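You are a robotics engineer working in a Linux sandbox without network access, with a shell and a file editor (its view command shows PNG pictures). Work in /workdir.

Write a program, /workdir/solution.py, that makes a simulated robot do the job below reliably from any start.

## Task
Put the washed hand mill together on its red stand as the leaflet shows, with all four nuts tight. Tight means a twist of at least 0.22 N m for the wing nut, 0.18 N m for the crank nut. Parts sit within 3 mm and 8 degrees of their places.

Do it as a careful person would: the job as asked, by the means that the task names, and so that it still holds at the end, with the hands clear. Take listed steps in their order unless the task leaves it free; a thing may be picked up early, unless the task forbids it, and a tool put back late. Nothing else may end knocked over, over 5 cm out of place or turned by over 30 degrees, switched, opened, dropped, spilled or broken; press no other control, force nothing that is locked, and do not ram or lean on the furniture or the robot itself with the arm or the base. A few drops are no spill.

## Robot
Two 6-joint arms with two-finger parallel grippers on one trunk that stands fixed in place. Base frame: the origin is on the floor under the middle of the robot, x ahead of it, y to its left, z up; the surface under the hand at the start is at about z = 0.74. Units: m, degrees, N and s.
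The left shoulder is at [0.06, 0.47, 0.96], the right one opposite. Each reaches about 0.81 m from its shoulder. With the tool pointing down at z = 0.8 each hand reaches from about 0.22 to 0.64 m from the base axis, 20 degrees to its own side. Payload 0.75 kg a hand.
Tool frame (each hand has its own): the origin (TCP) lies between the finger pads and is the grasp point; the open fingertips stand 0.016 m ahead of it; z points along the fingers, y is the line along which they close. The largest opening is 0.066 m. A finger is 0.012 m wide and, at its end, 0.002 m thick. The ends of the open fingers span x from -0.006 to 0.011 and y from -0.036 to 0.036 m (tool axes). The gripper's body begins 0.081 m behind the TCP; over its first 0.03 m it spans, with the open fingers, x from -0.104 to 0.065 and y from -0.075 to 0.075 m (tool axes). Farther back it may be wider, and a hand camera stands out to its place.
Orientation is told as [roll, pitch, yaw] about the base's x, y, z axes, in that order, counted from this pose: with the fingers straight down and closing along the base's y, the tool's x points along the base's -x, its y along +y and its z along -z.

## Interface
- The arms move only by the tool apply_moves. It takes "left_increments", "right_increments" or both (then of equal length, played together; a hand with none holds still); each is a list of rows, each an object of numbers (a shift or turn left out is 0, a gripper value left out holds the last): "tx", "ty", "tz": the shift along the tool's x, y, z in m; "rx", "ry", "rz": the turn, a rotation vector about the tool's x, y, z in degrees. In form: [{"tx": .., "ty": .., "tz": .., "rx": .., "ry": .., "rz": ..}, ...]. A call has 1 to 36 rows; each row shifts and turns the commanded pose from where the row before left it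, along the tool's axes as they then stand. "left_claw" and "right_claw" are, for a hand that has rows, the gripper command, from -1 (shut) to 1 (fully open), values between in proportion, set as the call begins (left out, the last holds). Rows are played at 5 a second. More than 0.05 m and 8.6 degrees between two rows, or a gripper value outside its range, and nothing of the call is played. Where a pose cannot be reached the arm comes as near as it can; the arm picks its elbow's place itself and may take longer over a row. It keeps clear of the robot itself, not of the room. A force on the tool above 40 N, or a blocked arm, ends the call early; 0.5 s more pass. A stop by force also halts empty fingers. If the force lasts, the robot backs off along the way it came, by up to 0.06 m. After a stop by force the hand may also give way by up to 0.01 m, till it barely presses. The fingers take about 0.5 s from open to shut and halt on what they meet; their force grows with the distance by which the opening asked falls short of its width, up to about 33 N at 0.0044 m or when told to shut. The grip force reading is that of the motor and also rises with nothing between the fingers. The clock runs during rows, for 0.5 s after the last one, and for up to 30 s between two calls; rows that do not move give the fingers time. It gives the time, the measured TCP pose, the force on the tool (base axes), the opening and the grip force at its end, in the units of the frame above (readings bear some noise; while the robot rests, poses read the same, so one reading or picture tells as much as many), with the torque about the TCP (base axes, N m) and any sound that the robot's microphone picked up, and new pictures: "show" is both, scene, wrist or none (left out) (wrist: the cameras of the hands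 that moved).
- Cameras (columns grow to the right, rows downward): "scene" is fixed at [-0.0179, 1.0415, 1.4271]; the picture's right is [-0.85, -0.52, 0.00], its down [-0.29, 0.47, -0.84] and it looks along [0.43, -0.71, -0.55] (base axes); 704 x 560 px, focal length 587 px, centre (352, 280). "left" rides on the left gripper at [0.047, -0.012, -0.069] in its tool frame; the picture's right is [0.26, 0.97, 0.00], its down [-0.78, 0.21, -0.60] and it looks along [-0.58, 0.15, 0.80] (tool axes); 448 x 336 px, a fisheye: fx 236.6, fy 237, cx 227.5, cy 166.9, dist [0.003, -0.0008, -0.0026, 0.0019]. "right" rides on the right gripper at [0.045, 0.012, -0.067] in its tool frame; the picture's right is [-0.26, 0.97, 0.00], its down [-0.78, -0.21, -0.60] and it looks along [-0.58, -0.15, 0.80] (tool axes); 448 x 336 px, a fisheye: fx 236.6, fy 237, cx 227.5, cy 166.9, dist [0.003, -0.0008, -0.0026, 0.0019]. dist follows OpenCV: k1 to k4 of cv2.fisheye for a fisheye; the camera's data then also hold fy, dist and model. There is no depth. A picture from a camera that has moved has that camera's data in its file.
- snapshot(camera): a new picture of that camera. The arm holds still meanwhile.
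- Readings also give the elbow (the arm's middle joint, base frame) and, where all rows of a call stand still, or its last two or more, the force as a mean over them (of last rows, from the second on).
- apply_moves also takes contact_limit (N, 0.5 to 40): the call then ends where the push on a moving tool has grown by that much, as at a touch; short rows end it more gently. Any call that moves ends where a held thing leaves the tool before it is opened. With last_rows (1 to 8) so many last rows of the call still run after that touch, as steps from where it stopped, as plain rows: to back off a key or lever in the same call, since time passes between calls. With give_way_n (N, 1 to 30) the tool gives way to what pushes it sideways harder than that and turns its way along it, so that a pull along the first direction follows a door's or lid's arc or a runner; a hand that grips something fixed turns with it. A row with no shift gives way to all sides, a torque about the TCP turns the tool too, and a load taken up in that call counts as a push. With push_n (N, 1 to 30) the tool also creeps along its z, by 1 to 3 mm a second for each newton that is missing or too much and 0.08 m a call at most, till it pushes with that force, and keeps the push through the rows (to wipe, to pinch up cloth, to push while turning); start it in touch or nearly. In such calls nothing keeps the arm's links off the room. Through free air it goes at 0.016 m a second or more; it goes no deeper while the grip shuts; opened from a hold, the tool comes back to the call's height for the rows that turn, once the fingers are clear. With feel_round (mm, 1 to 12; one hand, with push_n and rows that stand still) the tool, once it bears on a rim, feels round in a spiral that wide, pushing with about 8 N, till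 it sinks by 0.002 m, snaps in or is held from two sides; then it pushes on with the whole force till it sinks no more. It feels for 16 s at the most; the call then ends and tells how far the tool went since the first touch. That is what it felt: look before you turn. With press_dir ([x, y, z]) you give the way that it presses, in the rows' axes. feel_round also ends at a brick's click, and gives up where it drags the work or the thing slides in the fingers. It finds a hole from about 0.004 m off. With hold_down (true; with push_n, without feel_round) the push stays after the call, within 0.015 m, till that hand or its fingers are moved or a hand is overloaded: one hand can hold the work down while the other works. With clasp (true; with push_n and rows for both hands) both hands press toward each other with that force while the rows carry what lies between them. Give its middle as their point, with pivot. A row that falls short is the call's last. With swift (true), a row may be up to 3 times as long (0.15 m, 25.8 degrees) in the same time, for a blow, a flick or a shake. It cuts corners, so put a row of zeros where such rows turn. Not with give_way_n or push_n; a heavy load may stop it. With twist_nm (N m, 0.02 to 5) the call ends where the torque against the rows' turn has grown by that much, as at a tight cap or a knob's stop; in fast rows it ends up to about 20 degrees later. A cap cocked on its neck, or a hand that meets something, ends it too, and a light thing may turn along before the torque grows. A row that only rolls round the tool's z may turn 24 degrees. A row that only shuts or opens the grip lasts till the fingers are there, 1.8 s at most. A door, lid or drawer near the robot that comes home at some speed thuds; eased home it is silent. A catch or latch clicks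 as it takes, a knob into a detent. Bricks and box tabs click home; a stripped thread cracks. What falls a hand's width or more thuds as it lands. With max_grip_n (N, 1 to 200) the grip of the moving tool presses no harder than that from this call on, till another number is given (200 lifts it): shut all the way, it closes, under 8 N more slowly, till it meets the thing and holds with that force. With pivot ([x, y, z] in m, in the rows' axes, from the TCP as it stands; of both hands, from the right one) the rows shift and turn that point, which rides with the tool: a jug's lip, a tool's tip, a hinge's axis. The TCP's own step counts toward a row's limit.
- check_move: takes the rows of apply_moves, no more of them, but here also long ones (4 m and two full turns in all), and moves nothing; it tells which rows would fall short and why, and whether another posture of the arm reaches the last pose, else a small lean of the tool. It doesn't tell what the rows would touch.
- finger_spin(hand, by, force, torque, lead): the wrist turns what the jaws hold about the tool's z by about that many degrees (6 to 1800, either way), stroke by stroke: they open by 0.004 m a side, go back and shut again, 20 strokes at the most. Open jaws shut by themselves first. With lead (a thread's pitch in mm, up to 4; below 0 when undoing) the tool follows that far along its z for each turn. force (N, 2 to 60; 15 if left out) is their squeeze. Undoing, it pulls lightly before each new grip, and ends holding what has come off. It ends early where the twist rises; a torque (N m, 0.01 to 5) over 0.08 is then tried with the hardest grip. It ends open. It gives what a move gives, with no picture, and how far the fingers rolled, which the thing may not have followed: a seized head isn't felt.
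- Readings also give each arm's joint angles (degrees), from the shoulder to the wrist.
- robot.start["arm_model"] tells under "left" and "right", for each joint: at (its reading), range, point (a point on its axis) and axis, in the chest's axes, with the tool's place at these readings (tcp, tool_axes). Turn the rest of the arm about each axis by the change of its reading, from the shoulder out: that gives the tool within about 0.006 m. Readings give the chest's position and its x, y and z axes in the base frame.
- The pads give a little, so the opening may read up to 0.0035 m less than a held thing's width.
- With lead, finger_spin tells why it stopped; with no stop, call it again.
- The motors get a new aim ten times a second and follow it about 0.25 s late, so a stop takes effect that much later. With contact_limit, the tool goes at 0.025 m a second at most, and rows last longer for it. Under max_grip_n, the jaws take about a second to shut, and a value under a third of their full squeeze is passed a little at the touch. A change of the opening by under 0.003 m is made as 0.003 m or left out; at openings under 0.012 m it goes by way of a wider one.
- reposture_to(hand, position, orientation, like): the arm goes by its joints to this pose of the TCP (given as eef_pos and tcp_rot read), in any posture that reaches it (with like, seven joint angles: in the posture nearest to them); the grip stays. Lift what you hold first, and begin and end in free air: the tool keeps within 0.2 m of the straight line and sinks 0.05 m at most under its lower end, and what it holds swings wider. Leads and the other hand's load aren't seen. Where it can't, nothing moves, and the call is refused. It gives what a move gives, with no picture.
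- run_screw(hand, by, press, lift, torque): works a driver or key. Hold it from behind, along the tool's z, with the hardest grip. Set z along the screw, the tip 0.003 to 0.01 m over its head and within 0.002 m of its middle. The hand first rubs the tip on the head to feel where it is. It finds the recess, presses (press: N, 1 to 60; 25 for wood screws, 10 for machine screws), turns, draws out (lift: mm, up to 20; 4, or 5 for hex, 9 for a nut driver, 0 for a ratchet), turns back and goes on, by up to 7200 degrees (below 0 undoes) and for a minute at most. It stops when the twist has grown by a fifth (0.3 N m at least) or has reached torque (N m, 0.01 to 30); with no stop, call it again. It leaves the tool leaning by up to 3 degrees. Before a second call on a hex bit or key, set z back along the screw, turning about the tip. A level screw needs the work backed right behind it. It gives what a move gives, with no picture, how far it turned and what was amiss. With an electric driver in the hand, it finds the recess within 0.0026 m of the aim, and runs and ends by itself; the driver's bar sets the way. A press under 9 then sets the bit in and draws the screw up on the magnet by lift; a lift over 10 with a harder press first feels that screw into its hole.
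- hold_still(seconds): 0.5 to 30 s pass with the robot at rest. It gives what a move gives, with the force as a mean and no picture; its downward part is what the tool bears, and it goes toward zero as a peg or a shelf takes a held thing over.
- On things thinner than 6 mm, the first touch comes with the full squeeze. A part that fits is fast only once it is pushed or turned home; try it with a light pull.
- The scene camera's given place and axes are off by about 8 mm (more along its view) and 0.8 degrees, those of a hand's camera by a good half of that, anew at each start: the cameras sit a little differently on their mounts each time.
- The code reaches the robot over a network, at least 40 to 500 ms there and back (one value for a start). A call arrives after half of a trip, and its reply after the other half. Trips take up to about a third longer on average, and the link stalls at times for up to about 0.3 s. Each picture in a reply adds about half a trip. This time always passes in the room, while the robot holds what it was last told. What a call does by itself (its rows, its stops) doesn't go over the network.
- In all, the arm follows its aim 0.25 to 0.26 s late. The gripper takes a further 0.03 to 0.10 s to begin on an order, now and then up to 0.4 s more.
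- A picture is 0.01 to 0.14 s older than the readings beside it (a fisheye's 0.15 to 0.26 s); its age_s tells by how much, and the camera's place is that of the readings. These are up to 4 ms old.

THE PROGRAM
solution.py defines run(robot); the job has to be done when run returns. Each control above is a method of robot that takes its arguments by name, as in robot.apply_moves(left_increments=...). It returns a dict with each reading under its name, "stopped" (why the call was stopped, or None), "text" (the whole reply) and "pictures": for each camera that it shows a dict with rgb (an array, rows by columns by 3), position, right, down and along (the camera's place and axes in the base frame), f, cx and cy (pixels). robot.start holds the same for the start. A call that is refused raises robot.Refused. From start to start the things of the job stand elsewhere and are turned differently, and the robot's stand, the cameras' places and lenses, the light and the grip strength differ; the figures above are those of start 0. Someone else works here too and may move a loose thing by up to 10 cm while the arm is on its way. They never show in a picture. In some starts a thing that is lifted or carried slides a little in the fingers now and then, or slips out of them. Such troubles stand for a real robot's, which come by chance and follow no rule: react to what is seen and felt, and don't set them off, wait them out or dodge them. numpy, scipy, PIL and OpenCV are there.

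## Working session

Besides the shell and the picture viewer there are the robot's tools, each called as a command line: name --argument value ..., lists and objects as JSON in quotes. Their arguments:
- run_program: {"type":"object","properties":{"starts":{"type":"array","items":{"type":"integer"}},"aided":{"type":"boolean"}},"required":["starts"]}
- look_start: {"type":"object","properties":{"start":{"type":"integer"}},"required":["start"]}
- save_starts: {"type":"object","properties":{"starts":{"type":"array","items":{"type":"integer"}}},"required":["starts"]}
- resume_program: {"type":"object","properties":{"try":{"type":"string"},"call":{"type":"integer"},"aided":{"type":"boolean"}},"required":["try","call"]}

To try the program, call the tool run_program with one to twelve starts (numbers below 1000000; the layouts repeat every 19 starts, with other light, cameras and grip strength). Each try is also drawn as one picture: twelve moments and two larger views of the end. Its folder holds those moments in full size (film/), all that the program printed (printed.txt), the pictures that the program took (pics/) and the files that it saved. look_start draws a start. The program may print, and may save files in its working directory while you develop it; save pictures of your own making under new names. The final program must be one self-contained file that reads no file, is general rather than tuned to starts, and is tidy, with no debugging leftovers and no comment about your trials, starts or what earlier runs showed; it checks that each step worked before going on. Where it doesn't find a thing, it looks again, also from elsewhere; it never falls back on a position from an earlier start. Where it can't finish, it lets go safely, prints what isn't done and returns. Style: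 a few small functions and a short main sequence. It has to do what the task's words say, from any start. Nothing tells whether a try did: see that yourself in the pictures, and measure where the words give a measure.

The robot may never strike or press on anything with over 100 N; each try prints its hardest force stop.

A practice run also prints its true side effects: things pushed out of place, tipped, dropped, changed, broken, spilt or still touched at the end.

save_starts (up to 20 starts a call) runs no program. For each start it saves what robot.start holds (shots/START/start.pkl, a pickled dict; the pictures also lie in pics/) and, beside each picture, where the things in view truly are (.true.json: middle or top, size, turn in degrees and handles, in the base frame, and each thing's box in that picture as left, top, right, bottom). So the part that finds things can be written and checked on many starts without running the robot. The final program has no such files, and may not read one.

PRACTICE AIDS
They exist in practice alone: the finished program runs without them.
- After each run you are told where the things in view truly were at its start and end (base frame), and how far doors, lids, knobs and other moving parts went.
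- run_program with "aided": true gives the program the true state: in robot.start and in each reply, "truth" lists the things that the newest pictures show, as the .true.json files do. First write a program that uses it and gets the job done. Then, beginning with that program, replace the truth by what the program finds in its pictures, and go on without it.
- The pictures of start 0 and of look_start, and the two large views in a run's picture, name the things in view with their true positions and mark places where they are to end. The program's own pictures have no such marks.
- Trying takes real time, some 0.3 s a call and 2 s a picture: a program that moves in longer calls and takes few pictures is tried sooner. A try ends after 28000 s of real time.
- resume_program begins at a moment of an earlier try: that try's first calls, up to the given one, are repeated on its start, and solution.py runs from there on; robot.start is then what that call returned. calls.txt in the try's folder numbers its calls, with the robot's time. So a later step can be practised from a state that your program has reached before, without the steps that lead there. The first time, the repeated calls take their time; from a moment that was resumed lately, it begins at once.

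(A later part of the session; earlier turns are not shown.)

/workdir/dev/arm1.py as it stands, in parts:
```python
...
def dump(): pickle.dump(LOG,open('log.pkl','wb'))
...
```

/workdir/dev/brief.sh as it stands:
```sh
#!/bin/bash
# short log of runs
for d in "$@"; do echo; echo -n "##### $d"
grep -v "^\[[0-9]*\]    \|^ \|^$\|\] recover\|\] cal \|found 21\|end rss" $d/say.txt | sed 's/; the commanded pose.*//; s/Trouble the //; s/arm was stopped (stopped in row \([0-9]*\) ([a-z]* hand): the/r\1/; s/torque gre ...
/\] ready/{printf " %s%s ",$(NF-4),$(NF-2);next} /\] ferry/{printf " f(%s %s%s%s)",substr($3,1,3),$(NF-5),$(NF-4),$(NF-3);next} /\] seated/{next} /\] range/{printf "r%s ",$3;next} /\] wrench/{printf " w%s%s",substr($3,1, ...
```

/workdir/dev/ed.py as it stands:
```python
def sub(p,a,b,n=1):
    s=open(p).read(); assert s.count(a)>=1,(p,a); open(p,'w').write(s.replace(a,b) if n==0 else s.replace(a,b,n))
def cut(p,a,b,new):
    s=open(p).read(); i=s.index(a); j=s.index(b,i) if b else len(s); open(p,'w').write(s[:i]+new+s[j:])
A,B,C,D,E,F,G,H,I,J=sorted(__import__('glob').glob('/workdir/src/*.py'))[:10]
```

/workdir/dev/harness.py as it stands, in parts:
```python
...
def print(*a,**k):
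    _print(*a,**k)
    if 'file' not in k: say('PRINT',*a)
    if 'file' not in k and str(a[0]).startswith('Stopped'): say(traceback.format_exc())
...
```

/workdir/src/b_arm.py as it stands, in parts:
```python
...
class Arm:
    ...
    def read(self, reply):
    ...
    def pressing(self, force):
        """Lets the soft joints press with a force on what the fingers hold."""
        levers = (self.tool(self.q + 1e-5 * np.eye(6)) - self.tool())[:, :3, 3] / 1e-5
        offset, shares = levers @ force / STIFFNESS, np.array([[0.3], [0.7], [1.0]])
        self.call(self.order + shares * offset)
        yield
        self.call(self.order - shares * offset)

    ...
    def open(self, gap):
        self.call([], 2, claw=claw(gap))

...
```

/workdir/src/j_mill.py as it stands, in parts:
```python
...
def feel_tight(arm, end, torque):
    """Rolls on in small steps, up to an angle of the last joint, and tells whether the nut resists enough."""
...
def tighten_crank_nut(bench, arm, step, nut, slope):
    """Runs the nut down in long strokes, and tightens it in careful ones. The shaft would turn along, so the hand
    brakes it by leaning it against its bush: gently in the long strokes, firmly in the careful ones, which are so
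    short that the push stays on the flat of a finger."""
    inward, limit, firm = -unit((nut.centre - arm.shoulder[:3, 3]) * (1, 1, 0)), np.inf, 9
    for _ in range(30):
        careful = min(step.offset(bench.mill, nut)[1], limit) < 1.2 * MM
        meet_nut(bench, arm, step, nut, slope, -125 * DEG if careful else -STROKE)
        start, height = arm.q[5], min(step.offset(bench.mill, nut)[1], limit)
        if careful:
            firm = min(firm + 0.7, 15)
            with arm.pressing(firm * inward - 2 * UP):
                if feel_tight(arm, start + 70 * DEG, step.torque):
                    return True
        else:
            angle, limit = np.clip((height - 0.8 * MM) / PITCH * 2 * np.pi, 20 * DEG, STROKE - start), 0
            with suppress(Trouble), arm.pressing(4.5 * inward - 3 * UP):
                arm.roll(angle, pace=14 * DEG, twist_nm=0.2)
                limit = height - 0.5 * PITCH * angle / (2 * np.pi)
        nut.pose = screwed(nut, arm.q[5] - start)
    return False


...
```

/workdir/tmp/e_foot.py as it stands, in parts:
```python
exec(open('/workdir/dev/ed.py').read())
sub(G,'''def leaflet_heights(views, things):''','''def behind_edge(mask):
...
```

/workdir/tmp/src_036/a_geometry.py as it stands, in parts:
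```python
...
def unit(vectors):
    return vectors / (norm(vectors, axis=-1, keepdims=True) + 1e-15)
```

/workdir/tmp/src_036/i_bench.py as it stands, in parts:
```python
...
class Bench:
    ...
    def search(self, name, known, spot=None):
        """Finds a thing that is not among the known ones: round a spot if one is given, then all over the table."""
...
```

```bash
cd /workdir && cat > tmp/w4.py <<'E'
import glob,re,sys
for f in sorted(glob.glob(f'/workdir/runs/{sys.argv[1]}_*/say.txt')):
    out=[];on=False
    for l in open(f):
        w=l.split()
        if len(w)<3: continue
        if w[1]=='nut': on=float(w[2])>150; h=w[2]; first=True
        if w[1]=='twist' and on:
            if first: out.append(f'| {h}:'); first=False
            out.append('%d'%round(float(w[2])*100))
    print(f[23:26],*out)
E
python3 tmp/w4.py 037; python3 tmp/w4.py 035; for r in 030_start197 035_start216; do bash dev/brief.sh runs/$r | tr '\n' ' ' | grep -o "f(win[^)]*)" | tr '\n' ' '; echo; done
```

```text
229 | 188.5: 7 2 1 6 12 16 17 | 187.3: 34 33 39
233 | 188.9: 20 16 16 25 25 25
235
236 | 188.7: 16 15 17 15 20 20 28 28 31
242 | 189.2: 22 22 24 21 18 23 28 31 32
243 | 188.5: 24 25 29
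244 | 189.5: 8 5 9 8 6 6 0 | 188.8: 7 8 8 4 5 4 4 | 189.3: 10 6 3 17 18 24 28 29
245 | 188.6: 8 0 3 7 2 6 4 | 189.2: 11 11 19 21 15 15 21 24 28 25
247 | 189.6: 29 27 26
250 | 188.7: 14 24 31 30
260 | 188.2: 17 15 16 18 12 19 18 18 23 | 188.4: 31 46
275 | 187.0: 4 2 3 3 6 4 8 | 187.3: 14 22 27 35 37
210 | 188.2: 36 38
212 | 189.4: 4 6 3 4 3 12 19 | 190.1: 20 20 25 23 27 31 32
213 | 188.6: 28 34 32
214 | 188.2: 10 8 8 4 2 6 3 | 188.4: 9 8 5 5 -1 0 1 | 188.4: 9 16 29 35 42
215 | 188.3: 24 18 20 24 20 18 24 22 32 27 35
216 | 188.2: 22 24 28 29
217 | 188.5: 18 18 21 17 14 26 32 34
218 | 187.9: 41
223 | 189.6: 21 21 18 17 18 20 20 25 29 33
224 | 188.2: 23 19 14 19 25 30 34
225 | 189.0: 18 21 19 15 18 14 17 25 27 26
226 | 187.6: 29 23 29 34 31
f(win L4.6g1t25/52) f(win L4.3g1t32/44) f(win L8.0g1t23/22) f(win L5.4g1t28/52) 
f(win L4.6g1t25/52) f(win L4.4g1t33/44) f(win L8.0g1t23/22) f(win L4.8g1t28/52) 
```

```bash
cd /workdir && cat > tmp/w5.py <<'E'
# final true z / yaw of each wing nut, with the wrench tilt and twists
import glob,re,sys,numpy as np
for f in sorted(sum([glob.glob(f'/workdir/runs/{r}_*/say.txt') for r in sys.argv[1:]],[])):
    nuts={};info=[];tw=[];tilt=None
    for l in open(f):
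        w=l.split()
        if len(w)<3: continue
        m=re.search(r'truth wing nut \[(\S+) (\S+) (\S+)\] (\S+)',l)
        if m: x,y,z,a=map(float,m.groups()); nuts[(round(x/20),round(y/20+.25))]=(x,y,z,a)
        if w[1]=='wrench': tilt=w[2][0]+w[4]
        if w[1]=='nut': tw=[]
        if w[1]=='twist': tw.append(float(w[2]))
        if w[1]=='seated' and w[3]=='wing' and tw: info.append(f'{tilt}:'+','.join('%d'%(t*100) for t in tw[-5:])); tw=[]
    N=sorted(nuts.values(),key=lambda n:(-round(n[0]/20),-n[1]))
    print(f[14:17],f[23:26],*['(%.1f %3d)'%(n[2],(n[3]-p-81+60)%180-60) for n,p in zip(N,(0,120,240))],*info)
E
python3 tmp/w5.py 029 030 035 037
```

```text
029 173 (853.0  68) l0:40 l0:39,55 l0:44
029 174 (853.0  86) (853.0 -55) l0:8,75 l0:42 l0:43
029 175 (853.0 -57) l0:40 l0:46
029 176 (853.0  22) l0:43 l0:43 l0:43
029 177
029 178
029 179 (853.0  24) (855.0  -9) l0:38,48 l0:40,51 l0:41
029 181 (853.0  69) l0:40,51 l0:43 l0:45
029 184 (853.0  57) l0:41 l0:44 l0:44
029 186 (853.0  85) l3:2,5,17,33,43
029 188 (853.0  64) l1:34,47 l0:44 l0:39,48
029 189 (853.0  72) l0:41 l0:38,50 l0:96
030 190 (853.0  63) l0:43 l0:45 l0:35,55
030 191 (853.0  12) l0:35,52 l0:42 l0:41
030 194 (853.0  53) l0:38,43 l0:41 l0:37,48
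030 196 (853.0  16) l3:15,38,45 l0:8,59 l0:28,33,68
030 197 (853.0  82) (853.0 112) l0:40,55 l0:42 l0:40,55
030 199 (853.0  18) (853.0  40) r20:35,48 l0:40 r0:43
030 201 (854.0 -42) l0:44 l0:28,23,32,30,28
030 202 (853.0  51) l0:41 l0:23,57 l0:37,56
030 204
030 205 (853.0  83) l3:45 l0:42 l0:41
030 206 (853.0  50) (853.0 108) (853.0 -26) l0:39,47 l0:34,44 l0:39,51
030 208 (853.0  60) l0:38,44 l0:42 l0:41
035 210 (853.0   5) (853.0   3) (853.0   2) l1:39,46 l2:38,44 l2:41
035 212 (853.0 119) l0:36,49 l2:30,49 l3:36,42
035 213 (853.0 100) (859.0  -4) l2:42 l1:0,73 l1:32,46
035 214 (853.0  79) l2:39,52 l2:49 l2:40
035 215 (853.0 -53) l4:62 l2:49 l2:18,56
035 216 (853.0 -58) l2:44 l2:42 l1:40
035 217 (853.0  61) l1:36,42 l2:39,49 l1:43
035 218 (853.0  15) (853.0 -60) r22:52 l2:45 r1:40,42
035 223 (853.0 116) (853.0 -59) l1:42 l1:55 l2:32,44
035 224 (853.0 114) l5:49 l1:24,56 l2:36,51
035 225 (853.0 -12) (853.0   1) l1:30,53 l2:44 l2:39,49
035 226 (853.0  80) (853.0   2) (853.0 -29) l2:45 l2:40 l1:24,37,42
037 229 (853.0 117) l2:45 l2:27,53 l2:37,42
037 233 (853.0  80) l2:31,50 l1:45 l2:48
037 235 (853.0 -20) l2:23,3,83 l2:40,64
037 236 (853.0 -60) l2:44 l2:45 l2:43
037 242 (853.0   4) (853.0  -1) l1:42 l1:48 l2:43
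037 243 (853.0 117) l7:59 l1:42 l2:37,50
037 244 (853.0  72) l1:38,51 l2:41 l1:37,37,56
037 245 (853.0 -55) l2:39,53 l1:45 l2:37,50
037 247 (853.0  63) l2:22,49 l2:43 l1:41
037 250 (853.0  12) (853.0 111) l2:35,52 l1:44 l2:39,45
037 260 (853.0 111) l1:46 l2:43 l1:41
037 275 (853.0  58) r22:39,56 l2:40 r1:38,51
```

```bash
cd /workdir && cat > tmp/w6.py <<'E'
exec(open('/workdir/dev/rec.py').read())
runs=sorted(glob.glob('/workdir/runs/029_*')+glob.glob('/workdir/runs/03[057]_*'))
for d in runs[int(sys.argv[1])::2]:
    out=[]
    for name in sorted(glob.glob(d+'/log.pkl*')):
        f=open(name,'rb')
        try:
            while True:
                n,k,r=pickle.load(f); r.pop('pictures',None); r.pop('text',None); r.pop('arm_model',None)
                if 'show' not in k: r.pop('truth',None)
                out.append((k,r))
        except EOFError: pass
    pickle.dump(out,open(d+'/slim.pkl','wb'))
E
time (python3 tmp/w6.py 0 & python3 tmp/w6.py 1; wait)
cat > tmp/w7.py <<'E'
import glob,pickle,numpy as np,sys
for d in sorted(glob.glob('/workdir/runs/029_*')+glob.glob('/workdir/runs/03[057]_*'),key=lambda d:int(d[23:])%19):
    L=pickle.load(open(d+'/slim.pkl','rb')); S={0:[],1:[],2:[]}; sh=None
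    for k,r in L:
        for t in r.get('truth') or []:
            if t['name']=='mill shaft': sh=t['centre']
    for n,(k,r) in enumerate(L):
        for t in r.get('truth') or []:
            c=np.array(t['centre'])
            if t['name']=='wing nut' and 0.85<c[2]<0.8615:
                p=round(np.degrees(np.arctan2(c[1]-sh[1],c[0]-sh[0]))/120)%3; S[p].append((n,c[2]*1e3,t['yaw']))
    print(d[14:17],d[23:],'L%d'%(int(d[23:])%19),'%.2f %.2f'%tuple(sh[:2]),*['(%.0f %4d)'%(s[-1][1],(s[-1][2]-120*p-81+60)%180-60) if s else '-' for p,s in S.items()])
E
python3 tmp/w7.py
```

```text
037 247 L0 0.50 0.26 - - (853    3)
030 190 L0 0.50 0.26 (853   61) (853  -57) -
035 210 L1 0.45 0.26 (853    5) (853    3) (853    2)
030 191 L1 0.45 0.26 - (853   72) -
037 229 L1 0.45 0.26 - (853   -3) -
029 173 L2 0.45 0.26 - (853  -52) -
029 174 L3 0.45 0.36 - (853  -34) (853    5)
037 250 L3 0.45 0.36 (853   12) - (853   -9)
035 212 L3 0.45 0.36 - (853   -1) (853  -10)
029 175 L4 0.45 0.16 - (853  -59) -
030 194 L4 0.45 0.16 - (853  113) -
035 213 L4 0.45 0.16 - (853  -20) (853   -1)
029 176 L5 0.45 0.16 (853   22) - -
035 214 L5 0.45 0.16 (853   79) - -
037 233 L5 0.45 0.16 (853   80) - -
029 177 L6 0.62 0.27 - - -
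030 196 L6 0.50 0.21 - (853   76) (853  -26)
035 215 L6 0.50 0.21 - (853    7) -
029 178 L7 0.45 0.36 - - -
035 216 L7 0.45 0.36 - (853    2) -
037 235 L7 0.45 0.36 - (853   -6) -
030 197 L7 0.45 0.36 - (853  -38) (853   -8)
029 179 L8 0.45 0.16 - (853   84) (853  -21)
037 236 L8 0.45 0.16 - (853    0) -
035 217 L8 0.45 0.16 - - (853    1)
035 218 L9 0.45 -0.04 (853  -25) - (853    0)
037 275 L9 0.45 -0.04 - - (853   -2)
030 199 L9 0.45 -0.04 (853  -29) (853   40) -
029 181 L10 0.45 0.26 (853   69) - -
030 201 L11 0.45 0.26 (854  -42) - -
030 202 L12 0.45 0.26 - (853  111) -
029 184 L13 0.45 0.16 - (853  117) -
037 260 L13 0.45 0.16 - (853   -9) -
037 242 L14 0.45 0.16 (853    4) (853   -1) -
030 204 L14 0.64 0.13 - - -
035 223 L14 0.45 0.16 - (853   -4) (853    1)
029 186 L15 0.50 0.21 (853   85) - -
035 224 L15 0.50 0.21 - (853   -6) -
037 243 L15 0.50 0.21 - (853   -3) -
030 205 L15 0.50 0.21 (853   83) - -
037 244 L16 0.45 0.16 (853   72) - -
035 225 L16 0.45 0.16 (853  -12) (853    1) -
030 206 L16 0.45 0.16 (853   50) (853  108) (853  -26)
029 188 L17 0.50 0.21 - (853  -56) -
035 226 L17 0.50 0.21 (853   80) (853    2) (853  -29)
037 245 L17 0.50 0.21 - (853    5) -
029 189 L18 0.45 0.26 (853   72) - (853  -22)
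030 208 L18 0.45 0.26 (853   60) - -
real	0m8.011s
user	0m4.786s
sys	0m2.024s
```

```bash
cd /workdir && cat > tmp/w8.py <<'E'
import glob,pickle,numpy as np,sys,re
for d in sys.argv[1:]:
    d=glob.glob('/workdir/runs/0[23]*_start'+d)[-1]
    L=pickle.load(open(d+'/slim.pkl','rb')); S={0:[],1:[],2:[]}; sh=None
    ends=[int(l[1:l.index(']')]) for l in open(d+'/say.txt') if re.search(r'\] seated \S+ wing',l)]
    for k,r in L:
        for t in r.get('truth') or []:
            if t['name']=='mill shaft': sh=t['centre']
    for n,(k,r) in enumerate(L):
        for t in r.get('truth') or []:
            c=np.array(t['centre'])
            if t['name']=='wing nut' and 0.85<c[2]<0.8635:
                p=round(np.degrees(np.arctan2(c[1]-sh[1],c[0]-sh[0]))/120)%3; S[p].append((n,c[2]*1e3-850,t['yaw']))
    print(d[14:],ends)
    for p,s in S.items(): print('  ',p,*['%d:%.0f/%d'%x for i,x in enumerate(s) if i==0 or x[1:]!=s[i-1][1:]])
E
python3 tmp/w8.py 243 245 242 250 226 225 206 210; ls runs/037_start243 | grep -v "ck_\|shots"
```

```text
037_start243 [595, 723, 838]
   0
   1 646:10/-136 658:10/33 663:9/-146 670:8/32 675:8/-147 680:7/34 685:6/-141 690:6/34 695:5/-146 702:5/34 707:4/-149 712:3/38 722:3/17 1012:3/18
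   2
037_start245 [568, 607, 682, 823]
   0
   1 606:10/45 619:10/-143 624:9/38 629:8/-140 634:8/37 641:7/-140 646:6/35 651:6/-143 656:5/40 661:5/-140 668:4/34 673:3/-139 681:3/-154
   2
037_start242 [627, 749, 872]
   0 651:3/85
   1 668:10/-128 679:9/20 686:9/-158 691:8/22 696:8/-159 703:7/20 708:6/-159 713:6/20 720:5/-162 725:4/22 730:4/-158 737:3/28 748:3/20
   2
037_start250 [502, 618, 763]
   0 429:10/-86 440:9/46 447:9/-131 452:8/48 457:7/-131 462:7/46 467:6/-131 472:6/46 480:5/-135 485:4/46 492:4/-135 501:3/93
   1
   2 688:10/-5 699:10/-153 704:9/29 709:8/-151 714:8/30 721:7/-150 726:7/32 731:6/-148 736:5/30 741:5/-148 748:4/32 753:3/-151 762:3/132
035_start226 [530, 650, 796]
   0 451:11/-65 462:10/33 468:9/-144 473:8/32 479:8/-145 484:7/36 490:7/-146 496:6/34 502:5/-146 508:5/36 513:4/-146 519:3/30 529:3/-19
   1 571:10/46 582:10/-141 587:9/40 592:8/-140 598:8/33 604:7/-142 610:6/31 616:6/-141 622:5/31 628:5/-142 634:4/32 640:3/-140 649:3/-157
   2 712:10/-14 723:10/-156 735:8/-157 741:8/12 747:7/-158 759:6/-159 771:5/-156 778:4/17 784:4/-156 797:3/112
035_start225 [603, 722, 850]
   0 515:10/174 530:10/29 535:9/-151 542:9/28 549:8/-153 554:7/30 560:7/-148 566:6/31 572:6/-149 579:5/24 585:4/-149 591:4/27 602:3/-111
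   1 906:3/-159 1050:3/-158
   2
030_start206 [555, 694, 818]
   0 474:10/-4 487:9/-152 493:8/30 499:8/-153 505:7/29 512:7/-148 519:6/32 525:5/-152 530:5/28 535:4/-154 542:3/26 555:3/-49
   1 621:10/173 632:9/30 638:8/-156 644:8/31 649:7/-151 655:7/22 661:6/-150 667:5/26 672:5/-153 678:4/30 684:3/-154 693:3/129
   2 818:3/-65
035_start210 [511, 640, 785]
   0 514:3/-94
   1 565:10/-137 576:10/40 582:9/-143 588:8/41 593:8/-139 598:7/42 604:6/-143 609:6/36 614:5/-140 619:5/42 624:4/-139 630:3/43 639:3/24
   2 711:10/159 722:10/19 727:9/-160 732:8/21 737:8/-159 742:7/21 747:7/-162 752:6/22 757:5/-158 763:5/21 769:4/-162 775:3/20 784:3/-37
calls.txt
film
film.png
log.pkl
log.pkl01
log.pkl02
log.pkl03
log.pkl04
pics
printed.txt
say.txt
slim.pkl
solution.py
src
```

```bash
cd /workdir && cat > tmp/e_firm.py <<'E'
exec(open('/workdir/dev/ed.py').read())
sub(J,'''    short that the push stays on the flat of a finger."""
    inward, limit, firm = -unit((nut.centre - arm.shoulder[:3, 3]) * (1, 1, 0)), np.inf, 9
''','''    short that the push stays on the flat of a finger. The push adds to the twist that is read, so more is asked."""
    inward, limit, count = -unit((nut.centre - arm.shoulder[:3, 3]) * (1, 1, 0)), np.inf, 0
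''')
sub(J,'''            firm = min(firm + 0.7, 15)
            with arm.pressing(firm * inward - 2 * UP):
                if feel_tight(arm, start + 70 * DEG, step.torque):
''','''            count += 1
            with arm.pressing(min(9.5 + 0.8 * count, 15) * inward - 2 * UP):
                if feel_tight(arm, start + 70 * DEG, step.torque + (0.07 if count < 9 else 0.02)):
''')
E
python3 tmp/e_firm.py; awk 'length>120' src/*.py; python3 - <<'E'
import glob,pickle,collections
c=collections.Counter()
for d in glob.glob('/workdir/runs/03[57]_*'):
    L=pickle.load(open(d+'/slim.pkl','rb'))
    for k,r in L:
        for key in r:
            if 'sound' in key or 'heard' in key: c[str(r[key])[:40]]+=1
print(c.most_common(8))
E
timeout 400 python3 dev/mock.py 7 > tmp/mockA.txt 2>&1; tail -c 200 tmp/mockA.txt; cat solution.py
```

```text
[('thud', 2)]
 L0.8 t22/22 d0 | cra f(cra R3.6 g1) L0.0 t0/0 d0 | cra f(cra R1.1 g0) L0.0 t0/0 d0 r310 wl0 wl0 wl0 The mill is put together and its four nuts are tight.
    calls 857 pics 288 rows 7368 99s rss 175
exec(open('/workdir/dev/harness.py').read())
run=guarded(run,8000,1700)
```

run_program --starts '[246,249,251,252,253,254,257,258,259,263,273,294]' --aided true

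```text
start 246: the program ran to its end; ended at 2704 s after 1062 calls; force stops 1, the hardest at 45 N; side effects: none; picture: runs/038_start246/film.png
truly, at the start (base frame, m): flanged bush middle [0.558, 0.168, 0.754], turned -118.0 degrees; mill shaft middle [0.54, 0.077, 0.825], turned -90.0 degrees; meal sweeper middle [0.416, 0.08, 0.751], turned 79.0 degrees; round grinding plate middle [0.295, 0.283, 0.749], turned -39.0 degrees; feed auger middle [0.461, -0.235, 0.76], turned 90.0 degrees; guard ring middle [0.397, 0.702, 0.76], turned 26.0 degrees; three-eared grinding plate middle [0.455, 0.471, 0.749], turned 19.0 degrees; brass spacer middle [0.352, -0.107, 0.753], turned -138.0 degrees; rubber buffer middle [0.636, 0.203, 0.744], turned -86.0 degrees; brass spacer middle [0.27, -0.081, 0.753], turned -117.0 degrees; rubber buffer middle [0.585, -0.182, 0.744], turned 100.0 degrees; brass spacer middle [0.366, -0.212, 0.753], turned 72.0 degrees; rubber buffer middle [0.452, -0.285, 0.744], turned -165.0 degrees; mill hopper middle [0.574, 0.755, 0.775], turned 169.0 degrees; mill crank middle [0.483, -0.114, 0.77], turned 61.0 degrees; wing nut middle [0.302, 0.475, 0.749], turned -42.0 degrees
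truly, at the end (base frame, m): mill shaft middle [0.449, 0.26, 0.855], turned -86.0 degrees; round grinding plate middle [0.449, 0.26, 0.825], turned 99.0 degrees; feed auger middle [0.45, 0.26, 0.854], turned 154.0 degrees; guard ring middle [0.452, 0.26, 0.804], turned -90.0 degrees; three-eared grinding plate middle [0.44, 0.278, 0.835], turned 30.0 degrees; brass spacer middle [0.408, 0.189, 0.813], turned -54.0 degrees; rubber buffer middle [0.532, 0.26, 0.837], turned -141.0 degrees; brass spacer middle [0.533, 0.26, 0.813], turned -177.0 degrees; rubber buffer middle [0.409, 0.189, 0.837], turned 133.0 degrees; brass spacer middle [0.41, 0.331, 0.813], turned 111.0 degrees; rubber buffer middle [0.409, 0.331, 0.837], turned -98.0 degrees; mill hopper middle [0.451, 0.26, 0.868], turned 126.0 degrees; mill crank middle [0.45, 0.216, 0.942], turned -89.0 degrees; wing nut middle [0.532, 0.26, 0.853], turned -96.0 degrees; wing nut middle [0.409, 0.189, 0.853], turned -36.0 degrees; wing nut middle [0.409, 0.331, 0.853], turned -170.0 degrees
Starting over, as the round plate sticks on its way down.
The mill is put together and its four nuts are tight.

start 249: the program ran to its end; ended at 2583 s after 989 calls; force stops 0; side effects: none; picture: runs/038_start249/film.png
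truly, at the start (base frame, m): flanged bush middle [0.346, -0.089, 0.754], turned 55.0 degrees; mill shaft middle [0.54, 0.077, 0.825], turned -90.0 degrees; meal sweeper middle [0.595, -0.077, 0.751], turned 152.0 degrees; round grinding plate middle [0.336, 0.473, 0.749], turned -139.0 degrees; feed auger middle [0.282, -0.047, 0.76], turned -80.0 degrees; guard ring middle [0.359, 0.63, 0.76], turned -6.0 degrees; three-eared grinding plate middle [0.578, 0.496, 0.749], turned 171.0 degrees; brass spacer middle [0.29, 0.011, 0.753], turned -120.0 degrees; rubber buffer middle [0.625, 0.222, 0.744], turned -128.0 degrees; brass spacer middle [0.285, 0.319, 0.753], turned -120.0 degrees; rubber buffer middle [0.358, -0.197, 0.744], turned -157.0 degrees; brass spacer middle [0.462, 0.055, 0.753], turned -4.0 degrees; rubber buffer middle [0.369, -0.001, 0.744], turned 95.0 degrees; mill hopper middle [0.582, 0.748, 0.775], turned -79.0 degrees; mill crank middle [0.489, -0.246, 0.77], turned 150.0 degrees; wing nut middle [0.48, 0.116, 0.749], turned -32.0 degrees
truly, at the end (base frame, m): mill shaft middle [0.45, 0.26, 0.855], turned 93.0 degrees; meal sweeper middle [0.456, 0.251, 0.804], turned 33.0 degrees; round grinding plate middle [0.45, 0.26, 0.825], turned 157.0 degrees; feed auger middle [0.45, 0.26, 0.854], turned 154.0 degrees; guard ring middle [0.451, 0.26, 0.804], turned -89.0 degrees; three-eared grinding plate middle [0.441, 0.242, 0.835], turned 150.0 degrees; brass spacer middle [0.409, 0.331, 0.813], turned -147.0 degrees; rubber buffer middle [0.409, 0.331, 0.837], turned -173.0 degrees; rubber buffer middle [0.408, 0.189, 0.837], turned -131.0 degrees; mill hopper middle [0.451, 0.259, 0.868], turned -146.0 degrees; mill crank middle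 [0.452, 0.216, 0.942], turned -88.0 degrees; wing nut middle [0.409, 0.331, 0.853], turned -170.0 degrees; wing nut middle [0.409, 0.189, 0.853], turned -37.0 degrees; wing nut middle [0.532, 0.26, 0.853], turned -42.0 degrees; crank nut middle [0.45, 0.26, 0.935], turned 104.0 degrees
Starting over, as the right arm was stopped (stopped in row 8 (right hand): the held thing left the tool; the commanded pose is now the measured one).
Starting over, as the left arm was stopped (stopped in row 11 (left hand): the held thing left the tool; the commanded pose is now the measured one).
The mill is put together and its four nuts are tight.

start 251: the program ran to its end; ended at 2644 s after 1048 calls; force stops 0; side effects: none; picture: runs/038_start251/film.png
truly, at the start (base frame, m): flanged bush middle [0.604, -0.242, 0.754], turned -138.0 degrees; mill shaft middle [0.54, -0.023, 0.825], turned -90.0 degrees; meal sweeper middle [0.407, -0.009, 0.751], turned -147.0 degrees; round grinding plate middle [0.624, 0.203, 0.749], turned 4.0 degrees; feed auger middle [0.344, -0.184, 0.76], turned -74.0 degrees; guard ring middle [0.328, 0.573, 0.76], turned 76.0 degrees; three-eared grinding plate middle [0.489, 0.358, 0.749], turned -1.0 degrees; brass spacer middle [0.323, -0.118, 0.753], turned -90.0 degrees; rubber buffer middle [0.418, -0.262, 0.744], turned 12.0 degrees; brass spacer middle [0.304, -0.318, 0.753], turned -21.0 degrees; rubber buffer middle [0.621, -0.278, 0.744], turned 23.0 degrees; brass spacer middle [0.324, 0.136, 0.753], turned 97.0 degrees; rubber buffer middle [0.621, -0.079, 0.744], turned -96.0 degrees; mill hopper middle [0.62, 0.54, 0.775], turned 121.0 degrees; mill crank middle [0.486, -0.157, 0.77], turned 147.0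 degrees; wing nut middle [0.459, 0.473, 0.749], turned 143.0 degrees
truly, at the end (base frame, m): mill shaft middle [0.45, 0.16, 0.855], turned -86.0 degrees; meal sweeper middle [0.439, 0.159, 0.804], turned -86.0 degrees; round grinding plate middle [0.45, 0.16, 0.825], turned 35.0 degrees; feed auger middle [0.45, 0.16, 0.854], turned 34.0 degrees; guard ring middle [0.453, 0.16, 0.804], turned -90.0 degrees; three-eared grinding plate middle [0.471, 0.16, 0.835], turned -90.0 degrees; brass spacer middle [0.409, 0.231, 0.813], turned -30.0 degrees; rubber buffer middle [0.531, 0.16, 0.837], turned 13.0 degrees; brass spacer middle [0.532, 0.16, 0.813], turned 35.0 degrees; rubber buffer middle [0.409, 0.088, 0.837], turned 60.0 degrees; brass spacer middle [0.409, 0.089, 0.813], turned -61.0 degrees; rubber buffer middle [0.409, 0.231, 0.837], turned -17.0 degrees; mill hopper middle [0.451, 0.16, 0.868], turned 81.0 degrees; mill crank middle [0.45, 0.116, 0.942], turned -90.0 degrees; wing nut middle [0.532, 0.16, 0.853], turned -19.0 degrees; wing nut middle [0.409, 0.089, 0.853], turned -43.0 degrees
The mill is put together and its four nuts are tight.

start 252: the program ran to its end; ended at 2787 s after 1087 calls; force stops 0; side effects: none; picture: runs/038_start252/film.png
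truly, at the start (base frame, m): flanged bush middle [0.53, 0.203, 0.762], turned -114.0 degrees; mill shaft middle [0.54, -0.023, 0.825], turned -90.0 degrees; meal sweeper middle [0.43, 0.015, 0.751], turned -144.0 degrees; round grinding plate middle [0.395, 0.412, 0.749], turned 89.0 degrees; feed auger middle [0.72, -0.252, 0.76], turned -70.0 degrees; guard ring middle [0.365, 0.554, 0.76], turned 17.0 degrees; three-eared grinding plate middle [0.59, 0.368, 0.749], turned -127.0 degrees; brass spacer middle [0.55, -0.223, 0.753], turned 42.0 degrees; rubber buffer middle [0.304, 0.016, 0.744], turned -43.0 degrees; brass spacer middle [0.334, -0.036, 0.753], turned -61.0 degrees; rubber buffer middle [0.433, -0.12, 0.744], turned 34.0 degrees; brass spacer middle [0.475, -0.158, 0.753], turned -112.0 degrees; rubber buffer middle [0.365, -0.159, 0.744], turned 70.0 degrees; mill hopper middle [0.587, 0.611, 0.775], turned 28.0 degrees; mill crank middle [0.464, -0.279, 0.77], turned 87.0 degrees; wing nut middle [0.296, 0.186, 0.749], turned -169.0 degrees
truly, at the end (base frame, m): mill shaft middle [0.451, 0.161, 0.855], turned -143.0 degrees; meal sweeper middle [0.444, 0.169, 0.804], turned -140.0 degrees; round grinding plate middle [0.451, 0.16, 0.825], turned 39.0 degrees; feed auger middle [0.451, 0.16, 0.854], turned 37.0 degrees; guard ring middle [0.452, 0.16, 0.804], turned -94.0 degrees; three-eared grinding plate middle [0.44, 0.143, 0.835], turned 150.0 degrees; brass spacer middle [0.409, 0.089, 0.813], turned 62.0 degrees; rubber buffer middle [0.409, 0.089, 0.837], turned -67.0 degrees; rubber buffer middle [0.41, 0.231, 0.837], turned 9.0 degrees; brass spacer middle [0.409, 0.231, 0.813], turned -53.0 degrees; mill hopper middle [0.45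, 0.16, 0.868], turned -33.0 degrees; mill crank middle [0.453, 0.116, 0.942], turned -88.0 degrees; wing nut middle [0.532, 0.16, 0.853], turned -23.0 degrees; wing nut middle [0.409, 0.231, 0.853], turned -166.0 degrees; wing nut middle [0.409, 0.089, 0.853], turned -40.0 degrees; crank nut middle [0.451, 0.161, 0.935], turned 62.0 degrees
The mill is put together and its four nuts are tight.

start 253: the program ran to its end; ended at 2813 s after 1121 calls; force stops 0; side effects: none; picture: runs/038_start253/film.png
truly, at the start (base frame, m): flanged bush middle [0.416, -0.079, 0.754], turned -40.0 degrees; mill shaft middle [0.59, 0.027, 0.825], turned -90.0 degrees; meal sweeper middle [0.448, 0.039, 0.751], turned 16.0 degrees; round grinding plate middle [0.378, 0.374, 0.749], turned -133.0 degrees; feed auger middle [0.308, 0.209, 0.76], turned -29.0 degrees; guard ring middle [0.391, 0.564, 0.76], turned 106.0 degrees; three-eared grinding plate middle [0.56, 0.445, 0.749], turned -90.0 degrees; brass spacer middle [0.639, 0.054, 0.753], turned 27.0 degrees; rubber buffer middle [0.353, -0.121, 0.744], turned -120.0 degrees; brass spacer middle [0.674, 0.108, 0.753], turned 27.0 degrees; rubber buffer middle [0.437, -0.141, 0.744], turned 29.0 degrees; brass spacer middle [0.531, -0.008, 0.753], turned 55.0 degrees; rubber buffer middle [0.622, -0.103, 0.744], turned 3.0 degrees; mill hopper middle [0.596, 0.612, 0.775], turned 165.0 degrees; mill crank middle [0.552, -0.187, 0.77], turned 156.0 degrees; wing nut middle [0.596, 0.123, 0.749], turned 127.0 degrees
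truly, at the end (base frame, m): mill shaft middle [0.5, 0.21, 0.855], turned 32.0 degrees; round grinding plate middle [0.5, 0.21, 0.825], turned 38.0 degrees; feed auger middle [0.5, 0.21, 0.854], turned 94.0 degrees; guard ring middle [0.503, 0.209, 0.804], turned -92.0 degrees; three-eared grinding plate middle [0.521, 0.209, 0.835], turned -90.0 degrees; brass spacer middle [0.582, 0.21, 0.813], turned 145.0 degrees; rubber buffer middle [0.581, 0.211, 0.837], turned -142.0 degrees; brass spacer middle [0.459, 0.281, 0.813], turned -49.0 degrees; rubber buffer middle [0.458, 0.281, 0.837], turned 49.0 degrees; brass spacer middle [0.459, 0.138, 0.813], turned 102.0 degrees; rubber buffer middle [0.458, 0.139, 0.837], turned 0.0 degrees; mill hopper middle [0.5, 0.209, 0.868], turned 108.0 degrees; mill crank middle [0.499, 0.165, 0.942], turned -91.0 degrees; wing nut middle [0.459, 0.281, 0.853], turned -160.0 degrees; wing nut middle [0.459, 0.139, 0.853], turned 123.0 degrees; wing nut middle [0.582, 0.21, 0.853], turned -16.0 degrees
Starting over, as the left arm was stopped (stopped in row 6 (left hand): the held thing left the tool; the commanded pose is now the measured one).
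The mill is put together and its four nuts are tight.

start 254: the program ran to its end; ended at 2856 s after 1022 calls; force stops 0; side effects: none; picture: runs/038_start254/film.png
truly, at the start (base frame, m): flanged bush middle [0.412, -0.122, 0.763], turned 177.0 degrees; mill shaft middle [0.54, 0.177, 0.825], turned -90.0 degrees; meal sweeper middle [0.462, 0.006, 0.751], turned 147.0 degrees; round grinding plate middle [0.336, 0.522, 0.749], turned 72.0 degrees; feed auger middle [0.665, 0.271, 0.76], turned -176.0 degrees; guard ring middle [0.359, 0.815, 0.76], turned 163.0 degrees; three-eared grinding plate middle [0.591, 0.558, 0.749], turned 63.0 degrees; brass spacer middle [0.364, 0.231, 0.753], turned 14.0 degrees; rubber buffer middle [0.309, -0.019, 0.744], turned -73.0 degrees; brass spacer middle [0.337, 0.274, 0.753], turned 74.0 degrees; rubber buffer middle [0.284, -0.095, 0.744], turned -84.0 degrees; brass spacer middle [0.494, 0.176, 0.753], turned -168.0 degrees; rubber buffer middle [0.408, -0.123, 0.744], turned -60.0 degrees; mill hopper middle [0.574, 0.781, 0.775], turned -144.0 degrees; mill crank middle [0.608, -0.029, 0.77], turned -61.0 degrees; wing nut middle [0.325, 0.711, 0.749], turned 1.0 degrees
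truly, at the end (base frame, m): mill shaft middle [0.449, 0.36, 0.855], turned 92.0 degrees; meal sweeper middle [0.438, 0.359, 0.804], turned -86.0 degrees; round grinding plate middle [0.45, 0.36, 0.825], turned -144.0 degrees; feed auger middle [0.45, 0.36, 0.854], turned -28.0 degrees; guard ring middle [0.451, 0.36, 0.804], turned -90.0 degrees; three-eared grinding plate middle [0.439, 0.378, 0.835], turned 30.0 degrees; brass spacer middle [0.409, 0.431, 0.813], turned -157.0 degrees; rubber buffer middle [0.408, 0.431, 0.837], turned -12.0 degrees; brass spacer middle [0.531, 0.36, 0.813], turned 106.0 degrees; rubber buffer middle [0.532, 0.361, 0.837], turned -115.0 degrees; brass spacer middle [0.408, 0.289, 0.813], turned -137.0 degrees; rubber buffer middle [0.409, 0.29, 0.837], turned 4.0 degrees; mill hopper middle [0.449, 0.36, 0.868], turned 161.0 degrees; mill crank middle [0.45, 0.316, 0.942], turned -89.0 degrees; wing nut middle [0.409, 0.431, 0.853], turned 17.0 degrees; wing nut middle [0.409, 0.289, 0.853], turned 140.0 degrees
The mill is put together and its four nuts are tight.

start 257: the program ran to its end; ended at 2656 s after 1094 calls; force stops 2, the hardest at 45 N; side effects: none; picture: runs/038_start257/film.png
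truly, at the start (base frame, m): flanged bush middle [0.322, -0.166, 0.754], turned -43.0 degrees; mill shaft middle [0.54, 0.077, 0.825], turned -90.0 degrees; meal sweeper middle [0.583, 0.184, 0.751], turned -172.0 degrees; round grinding plate middle [0.344, 0.395, 0.749], turned 156.0 degrees; feed auger middle [0.547, -0.178, 0.76], turned -26.0 degrees; guard ring middle [0.335, 0.603, 0.76], turned 169.0 degrees; three-eared grinding plate middle [0.552, 0.467, 0.749], turned -150.0 degrees; brass spacer middle [0.327, -0.228, 0.753], turned 64.0 degrees; rubber buffer middle [0.368, -0.057, 0.744], turned -44.0 degrees; brass spacer middle [0.494, -0.217, 0.753], turned -169.0 degrees; rubber buffer middle [0.437, -0.104, 0.744], turned -107.0 degrees; brass spacer middle [0.292, 0.161, 0.753], turned -17.0 degrees; rubber buffer middle [0.492, -0.108, 0.744], turned -5.0 degrees; mill hopper middle [0.592, 0.712, 0.775], turned -77.0 degrees; mill crank middle [0.567, -0.02, 0.772], turned 15.0 degrees; wing nut middle [0.364, 0.048, 0.749], turned 77.0 degrees
truly, at the end (base frame, m): mill shaft middle [0.449, 0.26, 0.855], turned 91.0 degrees; round grinding plate middle [0.45, 0.26, 0.825], turned 96.0 degrees; feed auger middle [0.45, 0.26, 0.854], turned -147.0 degrees; guard ring middle [0.453, 0.26, 0.804], turned -88.0 degrees; three-eared grinding plate middle [0.441, 0.242, 0.835], turned 150.0 degrees; brass spacer middle [0.409, 0.189, 0.813], turned -78.0 degrees; rubber buffer middle [0.408, 0.331, 0.837], turned -111.0 degrees; brass spacer middle [0.532, 0.26, 0.813], turned 35.0 degrees; rubber buffer middle [0.409, 0.19, 0.837], turned 65.0 degrees; mill hopper middle [0.451, 0.259, 0.868], turned -138.0 degrees; mill crank middle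 [0.45, 0.216, 0.942], turned -90.0 degrees; wing nut middle [0.532, 0.26, 0.853], turned 82.0 degrees; wing nut middle [0.409, 0.331, 0.853], turned -165.0 degrees; wing nut middle [0.409, 0.189, 0.853], turned -62.0 degrees; crank nut middle [0.449, 0.26, 0.935], turned -103.0 degrees
Starting over, as the sweeper sticks on its way down.
Starting over, as the sweeper sticks on its way down.
The mill is put together and its four nuts are tight.

start 258: the program ran to its end; ended at 3009 s after 1285 calls; force stops 0; side effects: none; picture: runs/038_start258/film.png
truly, at the start (base frame, m): flanged bush middle [0.602, -0.092, 0.754], turned 106.0 degrees; mill shaft middle [0.54, 0.077, 0.825], turned -90.0 degrees; meal sweeper middle [0.289, 0.254, 0.751], turned 7.0 degrees; round grinding plate middle [0.43, 0.416, 0.749], turned -81.0 degrees; feed auger middle [0.294, -0.062, 0.76], turned 151.0 degrees; guard ring middle [0.365, 0.603, 0.76], turned -74.0 degrees; three-eared grinding plate middle [0.585, 0.562, 0.749], turned 0.0 degrees; brass spacer middle [0.287, 0.08, 0.753], turned -127.0 degrees; rubber buffer middle [0.58, 0.148, 0.744], turned -32.0 degrees; brass spacer middle [0.648, 0.115, 0.753], turned 69.0 degrees; rubber buffer middle [0.331, 0.023, 0.744], turned 10.0 degrees; brass spacer middle [0.329, 0.155, 0.753], turned -13.0 degrees; rubber buffer middle [0.359, -0.062, 0.744], turned 150.0 degrees; mill hopper middle [0.52, 0.727, 0.775], turned 171.0 degrees; mill crank middle [0.494, -0.104, 0.77], turned 21.0 degrees; wing nut middle [0.277, 0.152, 0.749], turned -58.0 degrees
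truly, at the end (base frame, m): mill shaft middle [0.451, 0.261, 0.855], turned 151.0 degrees; meal sweeper middle [0.457, 0.251, 0.804], turned 31.0 degrees; round grinding plate middle [0.451, 0.261, 0.825], turned -88.0 degrees; feed auger middle [0.451, 0.261, 0.854], turned 91.0 degrees; guard ring middle [0.452, 0.26, 0.804], turned -91.0 degrees; three-eared grinding plate middle [0.471, 0.26, 0.835], turned -90.0 degrees; brass spacer middle [0.408, 0.331, 0.813], turned -96.0 degrees; rubber buffer middle [0.409, 0.19, 0.837], turned -14.0 degrees; rubber buffer middle [0.408, 0.331, 0.837], turned 42.0 degrees; brass spacer middle [0.408, 0.189, 0.813], turned -56.0 degrees; rubber buffer middle [0.532, 0.26, 0.837], turned 75.0 degrees; mill hopper middle [0.45, 0.26, 0.868], turned 107.0 degrees; mill crank middle [0.451, 0.217, 0.942], turned -90.0 degrees; wing nut middle [0.409, 0.331, 0.853], turned 17.0 degrees; wing nut middle [0.409, 0.189, 0.853], turned 127.0 degrees; wing nut middle [0.532, 0.26, 0.853], turned 106.0 degrees
Starting over, as the guard cannot be taken as it lies.
Starting over, as the buffer does not go into its place.
Starting over, as the buffer sticks on its way down.
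Starting over, as the wing nut cannot be taken as it lies.
Starting over, as the crank nut is not where it was.
The mill is put together and its four nuts are tight.

start 259: the program ran to its end; ended at 2874 s after 1036 calls; force stops 0; side effects: none; picture: runs/038_start259/film.png
truly, at the start (base frame, m): flanged bush middle [0.632, 0.278, 0.754], turned -53.0 degrees; mill shaft middle [0.54, 0.077, 0.825], turned -90.0 degrees; meal sweeper middle [0.501, -0.218, 0.751], turned 46.0 degrees; round grinding plate middle [0.405, 0.417, 0.749], turned -22.0 degrees; feed auger middle [0.576, 0.185, 0.76], turned 5.0 degrees; guard ring middle [0.33, 0.604, 0.76], turned 176.0 degrees; three-eared grinding plate middle [0.558, 0.531, 0.749], turned 90.0 degrees; brass spacer middle [0.417, -0.029, 0.753], turned -24.0 degrees; rubber buffer middle [0.348, 0.141, 0.744], turned 2.0 degrees; brass spacer middle [0.311, 0.304, 0.753], turned 104.0 degrees; rubber buffer middle [0.388, -0.261, 0.744], turned -133.0 degrees; brass spacer middle [0.268, -0.066, 0.753], turned -127.0 degrees; rubber buffer middle [0.316, -0.232, 0.744], turned -4.0 degrees; mill hopper middle [0.508, 0.779, 0.775], turned -142.0 degrees; mill crank middle [0.53, -0.107, 0.77], turned -9.0 degrees; wing nut middle [0.345, 0.08, 0.749], turned 50.0 degrees
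truly, at the end (base frame, m): mill shaft middle [0.45, 0.259, 0.855], turned -29.0 degrees; meal sweeper middle [0.455, 0.27, 0.804], turned 154.0 degrees; round grinding plate middle [0.45, 0.259, 0.825], turned -27.0 degrees; feed auger middle [0.45, 0.259, 0.854], turned -29.0 degrees; guard ring middle [0.452, 0.26, 0.804], turned -90.0 degrees; three-eared grinding plate middle [0.44, 0.278, 0.835], turned 30.0 degrees; brass spacer middle [0.408, 0.189, 0.813], turned 55.0 degrees; rubber buffer middle [0.531, 0.26, 0.837], turned 60.0 degrees; brass spacer middle [0.532, 0.26, 0.813], turned 134.0 degrees; rubber buffer middle [0.408, 0.19, 0.837], turned -168.0 degrees; brass spacer middle [0.409, 0.331, 0.813], turned -39.0 degrees; rubber buffer middle [0.409, 0.331, 0.837], turned 77.0 degrees; mill hopper middle [0.45, 0.26, 0.868], turned 147.0 degrees; mill crank middle [0.45, 0.215, 0.942], turned -91.0 degrees; wing nut middle [0.409, 0.331, 0.853], turned 18.0 degrees; wing nut middle [0.532, 0.26, 0.853], turned 89.0 degrees
Starting over, as the left arm was stopped (stopped in row 10 (left hand): the held thing left the tool; the commanded pose is now the measured one).
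Starting over, as the left arm was stopped (stopped in row 36 (left hand): the held thing left the tool; the commanded pose is now the measured one).
Starting over, as the left arm was stopped (stopped in row 5 (left hand): the held thing left the tool; the commanded pose is now the measured one).
The mill is put together and its four nuts are tight.

start 263: the program ran to its end; ended at 2698 s after 1003 calls; force stops 0; side effects: none; picture: runs/038_start263/film.png
truly, at the start (base frame, m): flanged bush middle [0.335, -0.313, 0.754], turned 12.0 degrees; mill shaft middle [0.54, -0.023, 0.825], turned -90.0 degrees; meal sweeper middle [0.653, -0.22, 0.751], turned -174.0 degrees; round grinding plate middle [0.294, 0.335, 0.749], turned -87.0 degrees; feed auger middle [0.366, -0.036, 0.76], turned 42.0 degrees; guard ring middle [0.368, 0.517, 0.76], turned -170.0 degrees; three-eared grinding plate middle [0.59, 0.386, 0.749], turned -26.0 degrees; brass spacer middle [0.622, 0.201, 0.753], turned -67.0 degrees; rubber buffer middle [0.612, 0.151, 0.744], turned 129.0 degrees; brass spacer middle [0.461, -0.11, 0.753], turned -138.0 degrees; rubber buffer middle [0.483, 0.037, 0.744], turned 56.0 degrees; brass spacer middle [0.451, -0.049, 0.753], turned 53.0 degrees; rubber buffer middle [0.529, -0.188, 0.744], turned 155.0 degrees; mill hopper middle [0.573, 0.63, 0.775], turned 15.0 degrees; mill crank middle [0.27, -0.16, 0.77], turned -87.0 degrees; wing nut middle [0.347, 0.117, 0.749], turned 41.0 degrees
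truly, at the end (base frame, m): mill shaft middle [0.451, 0.161, 0.856], turned 91.0 degrees; meal sweeper middle [0.456, 0.171, 0.805], turned 152.0 degrees; round grinding plate middle [0.451, 0.161, 0.825], turned -85.0 degrees; feed auger middle [0.451, 0.161, 0.854], turned -91.0 degrees; guard ring middle [0.452, 0.16, 0.804], turned -92.0 degrees; three-eared grinding plate middle [0.44, 0.177, 0.835], turned 30.0 degrees; brass spacer middle [0.409, 0.089, 0.813], turned -8.0 degrees; rubber buffer middle [0.409, 0.231, 0.837], turned 62.0 degrees; brass spacer middle [0.532, 0.16, 0.813], turned 177.0 degrees; rubber buffer middle [0.532, 0.16, 0.837], turned 138.0 degrees; brass spacer middle [0.41, 0.231, 0.813], turned 24.0 degrees; rubber buffer middle [0.409, 0.088, 0.837], turned 158.0 degrees; mill hopper middle [0.451, 0.16, 0.868], turned -24.0 degrees; mill crank middle [0.451, 0.116, 0.942], turned -91.0 degrees; wing nut middle [0.532, 0.16, 0.853], turned 152.0 degrees; wing nut middle [0.409, 0.231, 0.853], turned -160.0 degrees
The mill is put together and its four nuts are tight.

start 273: the program ran to its end; ended at 2687 s after 1016 calls; force stops 0; side effects: none; picture: runs/038_start273/film.png
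truly, at the start (base frame, m): flanged bush middle [0.412, -0.122, 0.763], turned 177.0 degrees; mill shaft middle [0.54, 0.177, 0.825], turned -90.0 degrees; meal sweeper middle [0.462, 0.006, 0.751], turned 147.0 degrees; round grinding plate middle [0.336, 0.522, 0.749], turned 72.0 degrees; feed auger middle [0.665, 0.271, 0.76], turned -176.0 degrees; guard ring middle [0.359, 0.815, 0.76], turned 163.0 degrees; three-eared grinding plate middle [0.591, 0.558, 0.749], turned 63.0 degrees; brass spacer middle [0.364, 0.231, 0.753], turned 14.0 degrees; rubber buffer middle [0.309, -0.019, 0.744], turned -73.0 degrees; brass spacer middle [0.337, 0.274, 0.753], turned 74.0 degrees; rubber buffer middle [0.284, -0.095, 0.744], turned -84.0 degrees; brass spacer middle [0.494, 0.176, 0.753], turned -168.0 degrees; rubber buffer middle [0.408, -0.123, 0.744], turned -60.0 degrees; mill hopper middle [0.574, 0.781, 0.775], turned -144.0 degrees; mill crank middle [0.608, -0.029, 0.77], turned -61.0 degrees; wing nut middle [0.325, 0.711, 0.749], turned 1.0 degrees
truly, at the end (base frame, m): mill shaft middle [0.45, 0.36, 0.855], turned 152.0 degrees; round grinding plate middle [0.45, 0.36, 0.825], turned -87.0 degrees; feed auger middle [0.449, 0.36, 0.854], turned 92.0 degrees; guard ring middle [0.452, 0.36, 0.804], turned -91.0 degrees; three-eared grinding plate middle [0.439, 0.377, 0.835], turned 30.0 degrees; rubber buffer middle [0.409, 0.431, 0.837], turned -22.0 degrees; brass spacer middle [0.409, 0.431, 0.813], turned -139.0 degrees; brass spacer middle [0.408, 0.289, 0.813], turned -133.0 degrees; rubber buffer middle [0.408, 0.289, 0.837], turned 13.0 degrees; mill hopper middle [0.449, 0.359, 0.868], turned 170.0 degrees; mill crank middle [0.451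, 0.316, 0.942], turned -89.0 degrees; wing nut middle [0.409, 0.431, 0.853], turned -168.0 degrees; wing nut middle [0.409, 0.289, 0.853], turned 136.0 degrees; wing nut middle [0.532, 0.36, 0.853], turned -99.0 degrees; crank nut middle [0.45, 0.36, 0.935], turned 116.0 degrees; cracked cup middle [0.46, -0.83, 0.747], turned -90.0 degrees
The mill is put together and its four nuts are tight.

start 294: the program ran to its end; ended at 2934 s after 1101 calls; force stops 0; side effects: none; picture: runs/038_start294/film.png
truly, at the start (base frame, m): flanged bush middle [0.329, -0.406, 0.754], turned -171.0 degrees; mill shaft middle [0.54, -0.223, 0.825], turned -90.0 degrees; meal sweeper middle [0.587, -0.078, 0.751], turned -122.0 degrees; round grinding plate middle [0.304, 0.036, 0.749], turned 61.0 degrees; feed auger middle [0.402, -0.299, 0.76], turned 30.0 degrees; guard ring middle [0.37, 0.436, 0.76], turned -156.0 degrees; three-eared grinding plate middle [0.562, 0.219, 0.749], turned -160.0 degrees; brass spacer middle [0.478, -0.28, 0.753], turned 28.0 degrees; rubber buffer middle [0.389, -0.225, 0.744], turned 89.0 degrees; brass spacer middle [0.379, -0.378, 0.753], turned 37.0 degrees; rubber buffer middle [0.272, -0.405, 0.744], turned 158.0 degrees; brass spacer middle [0.349, -0.55, 0.753], turned 11.0 degrees; rubber buffer middle [0.636, -0.232, 0.744], turned 158.0 degrees; mill hopper middle [0.551, 0.447, 0.775], turned -127.0 degrees; mill crank middle [0.477, -0.415, 0.77], turned 154.0 degrees; wing nut middle [0.412, 0.07, 0.749], turned 74.0 degrees
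truly, at the end (base frame, m): mill shaft middle [0.45, -0.04, 0.855], turned 31.0 degrees; round grinding plate middle [0.45, -0.04, 0.825], turned -86.0 degrees; feed auger middle [0.45, -0.04, 0.854], turned -149.0 degrees; guard ring middle [0.452, -0.04, 0.804], turned -91.0 degrees; three-eared grinding plate middle [0.44, -0.057, 0.835], turned 150.0 degrees; brass spacer middle [0.408, 0.031, 0.813], turned -3.0 degrees; rubber buffer middle [0.41, 0.031, 0.837], turned -100.0 degrees; brass spacer middle [0.532, -0.04, 0.813], turned -34.0 degrees; rubber buffer middle [0.531, -0.039, 0.837], turned 24.0 degrees; brass spacer middle [0.409, -0.111, 0.813], turned 107.0 degrees; rubber buffer middle [0.41, -0.111, 0.837], turned -169.0 degrees; mill hopper middle [0.451, -0.04, 0.868], turned -138.0 degrees; mill crank middle [0.451, -0.084, 0.942], turned -90.0 degrees; wing nut middle [0.409, 0.031, 0.853], turned -140.0 degrees; wing nut middle [0.532, -0.04, 0.853], turned -132.0 degrees; wing nut middle [0.409, -0.111, 0.853], turned -29.0 degrees
Starting over, as the eared plate does not go into its place.
The mill is put together and its four nuts are tight.
```

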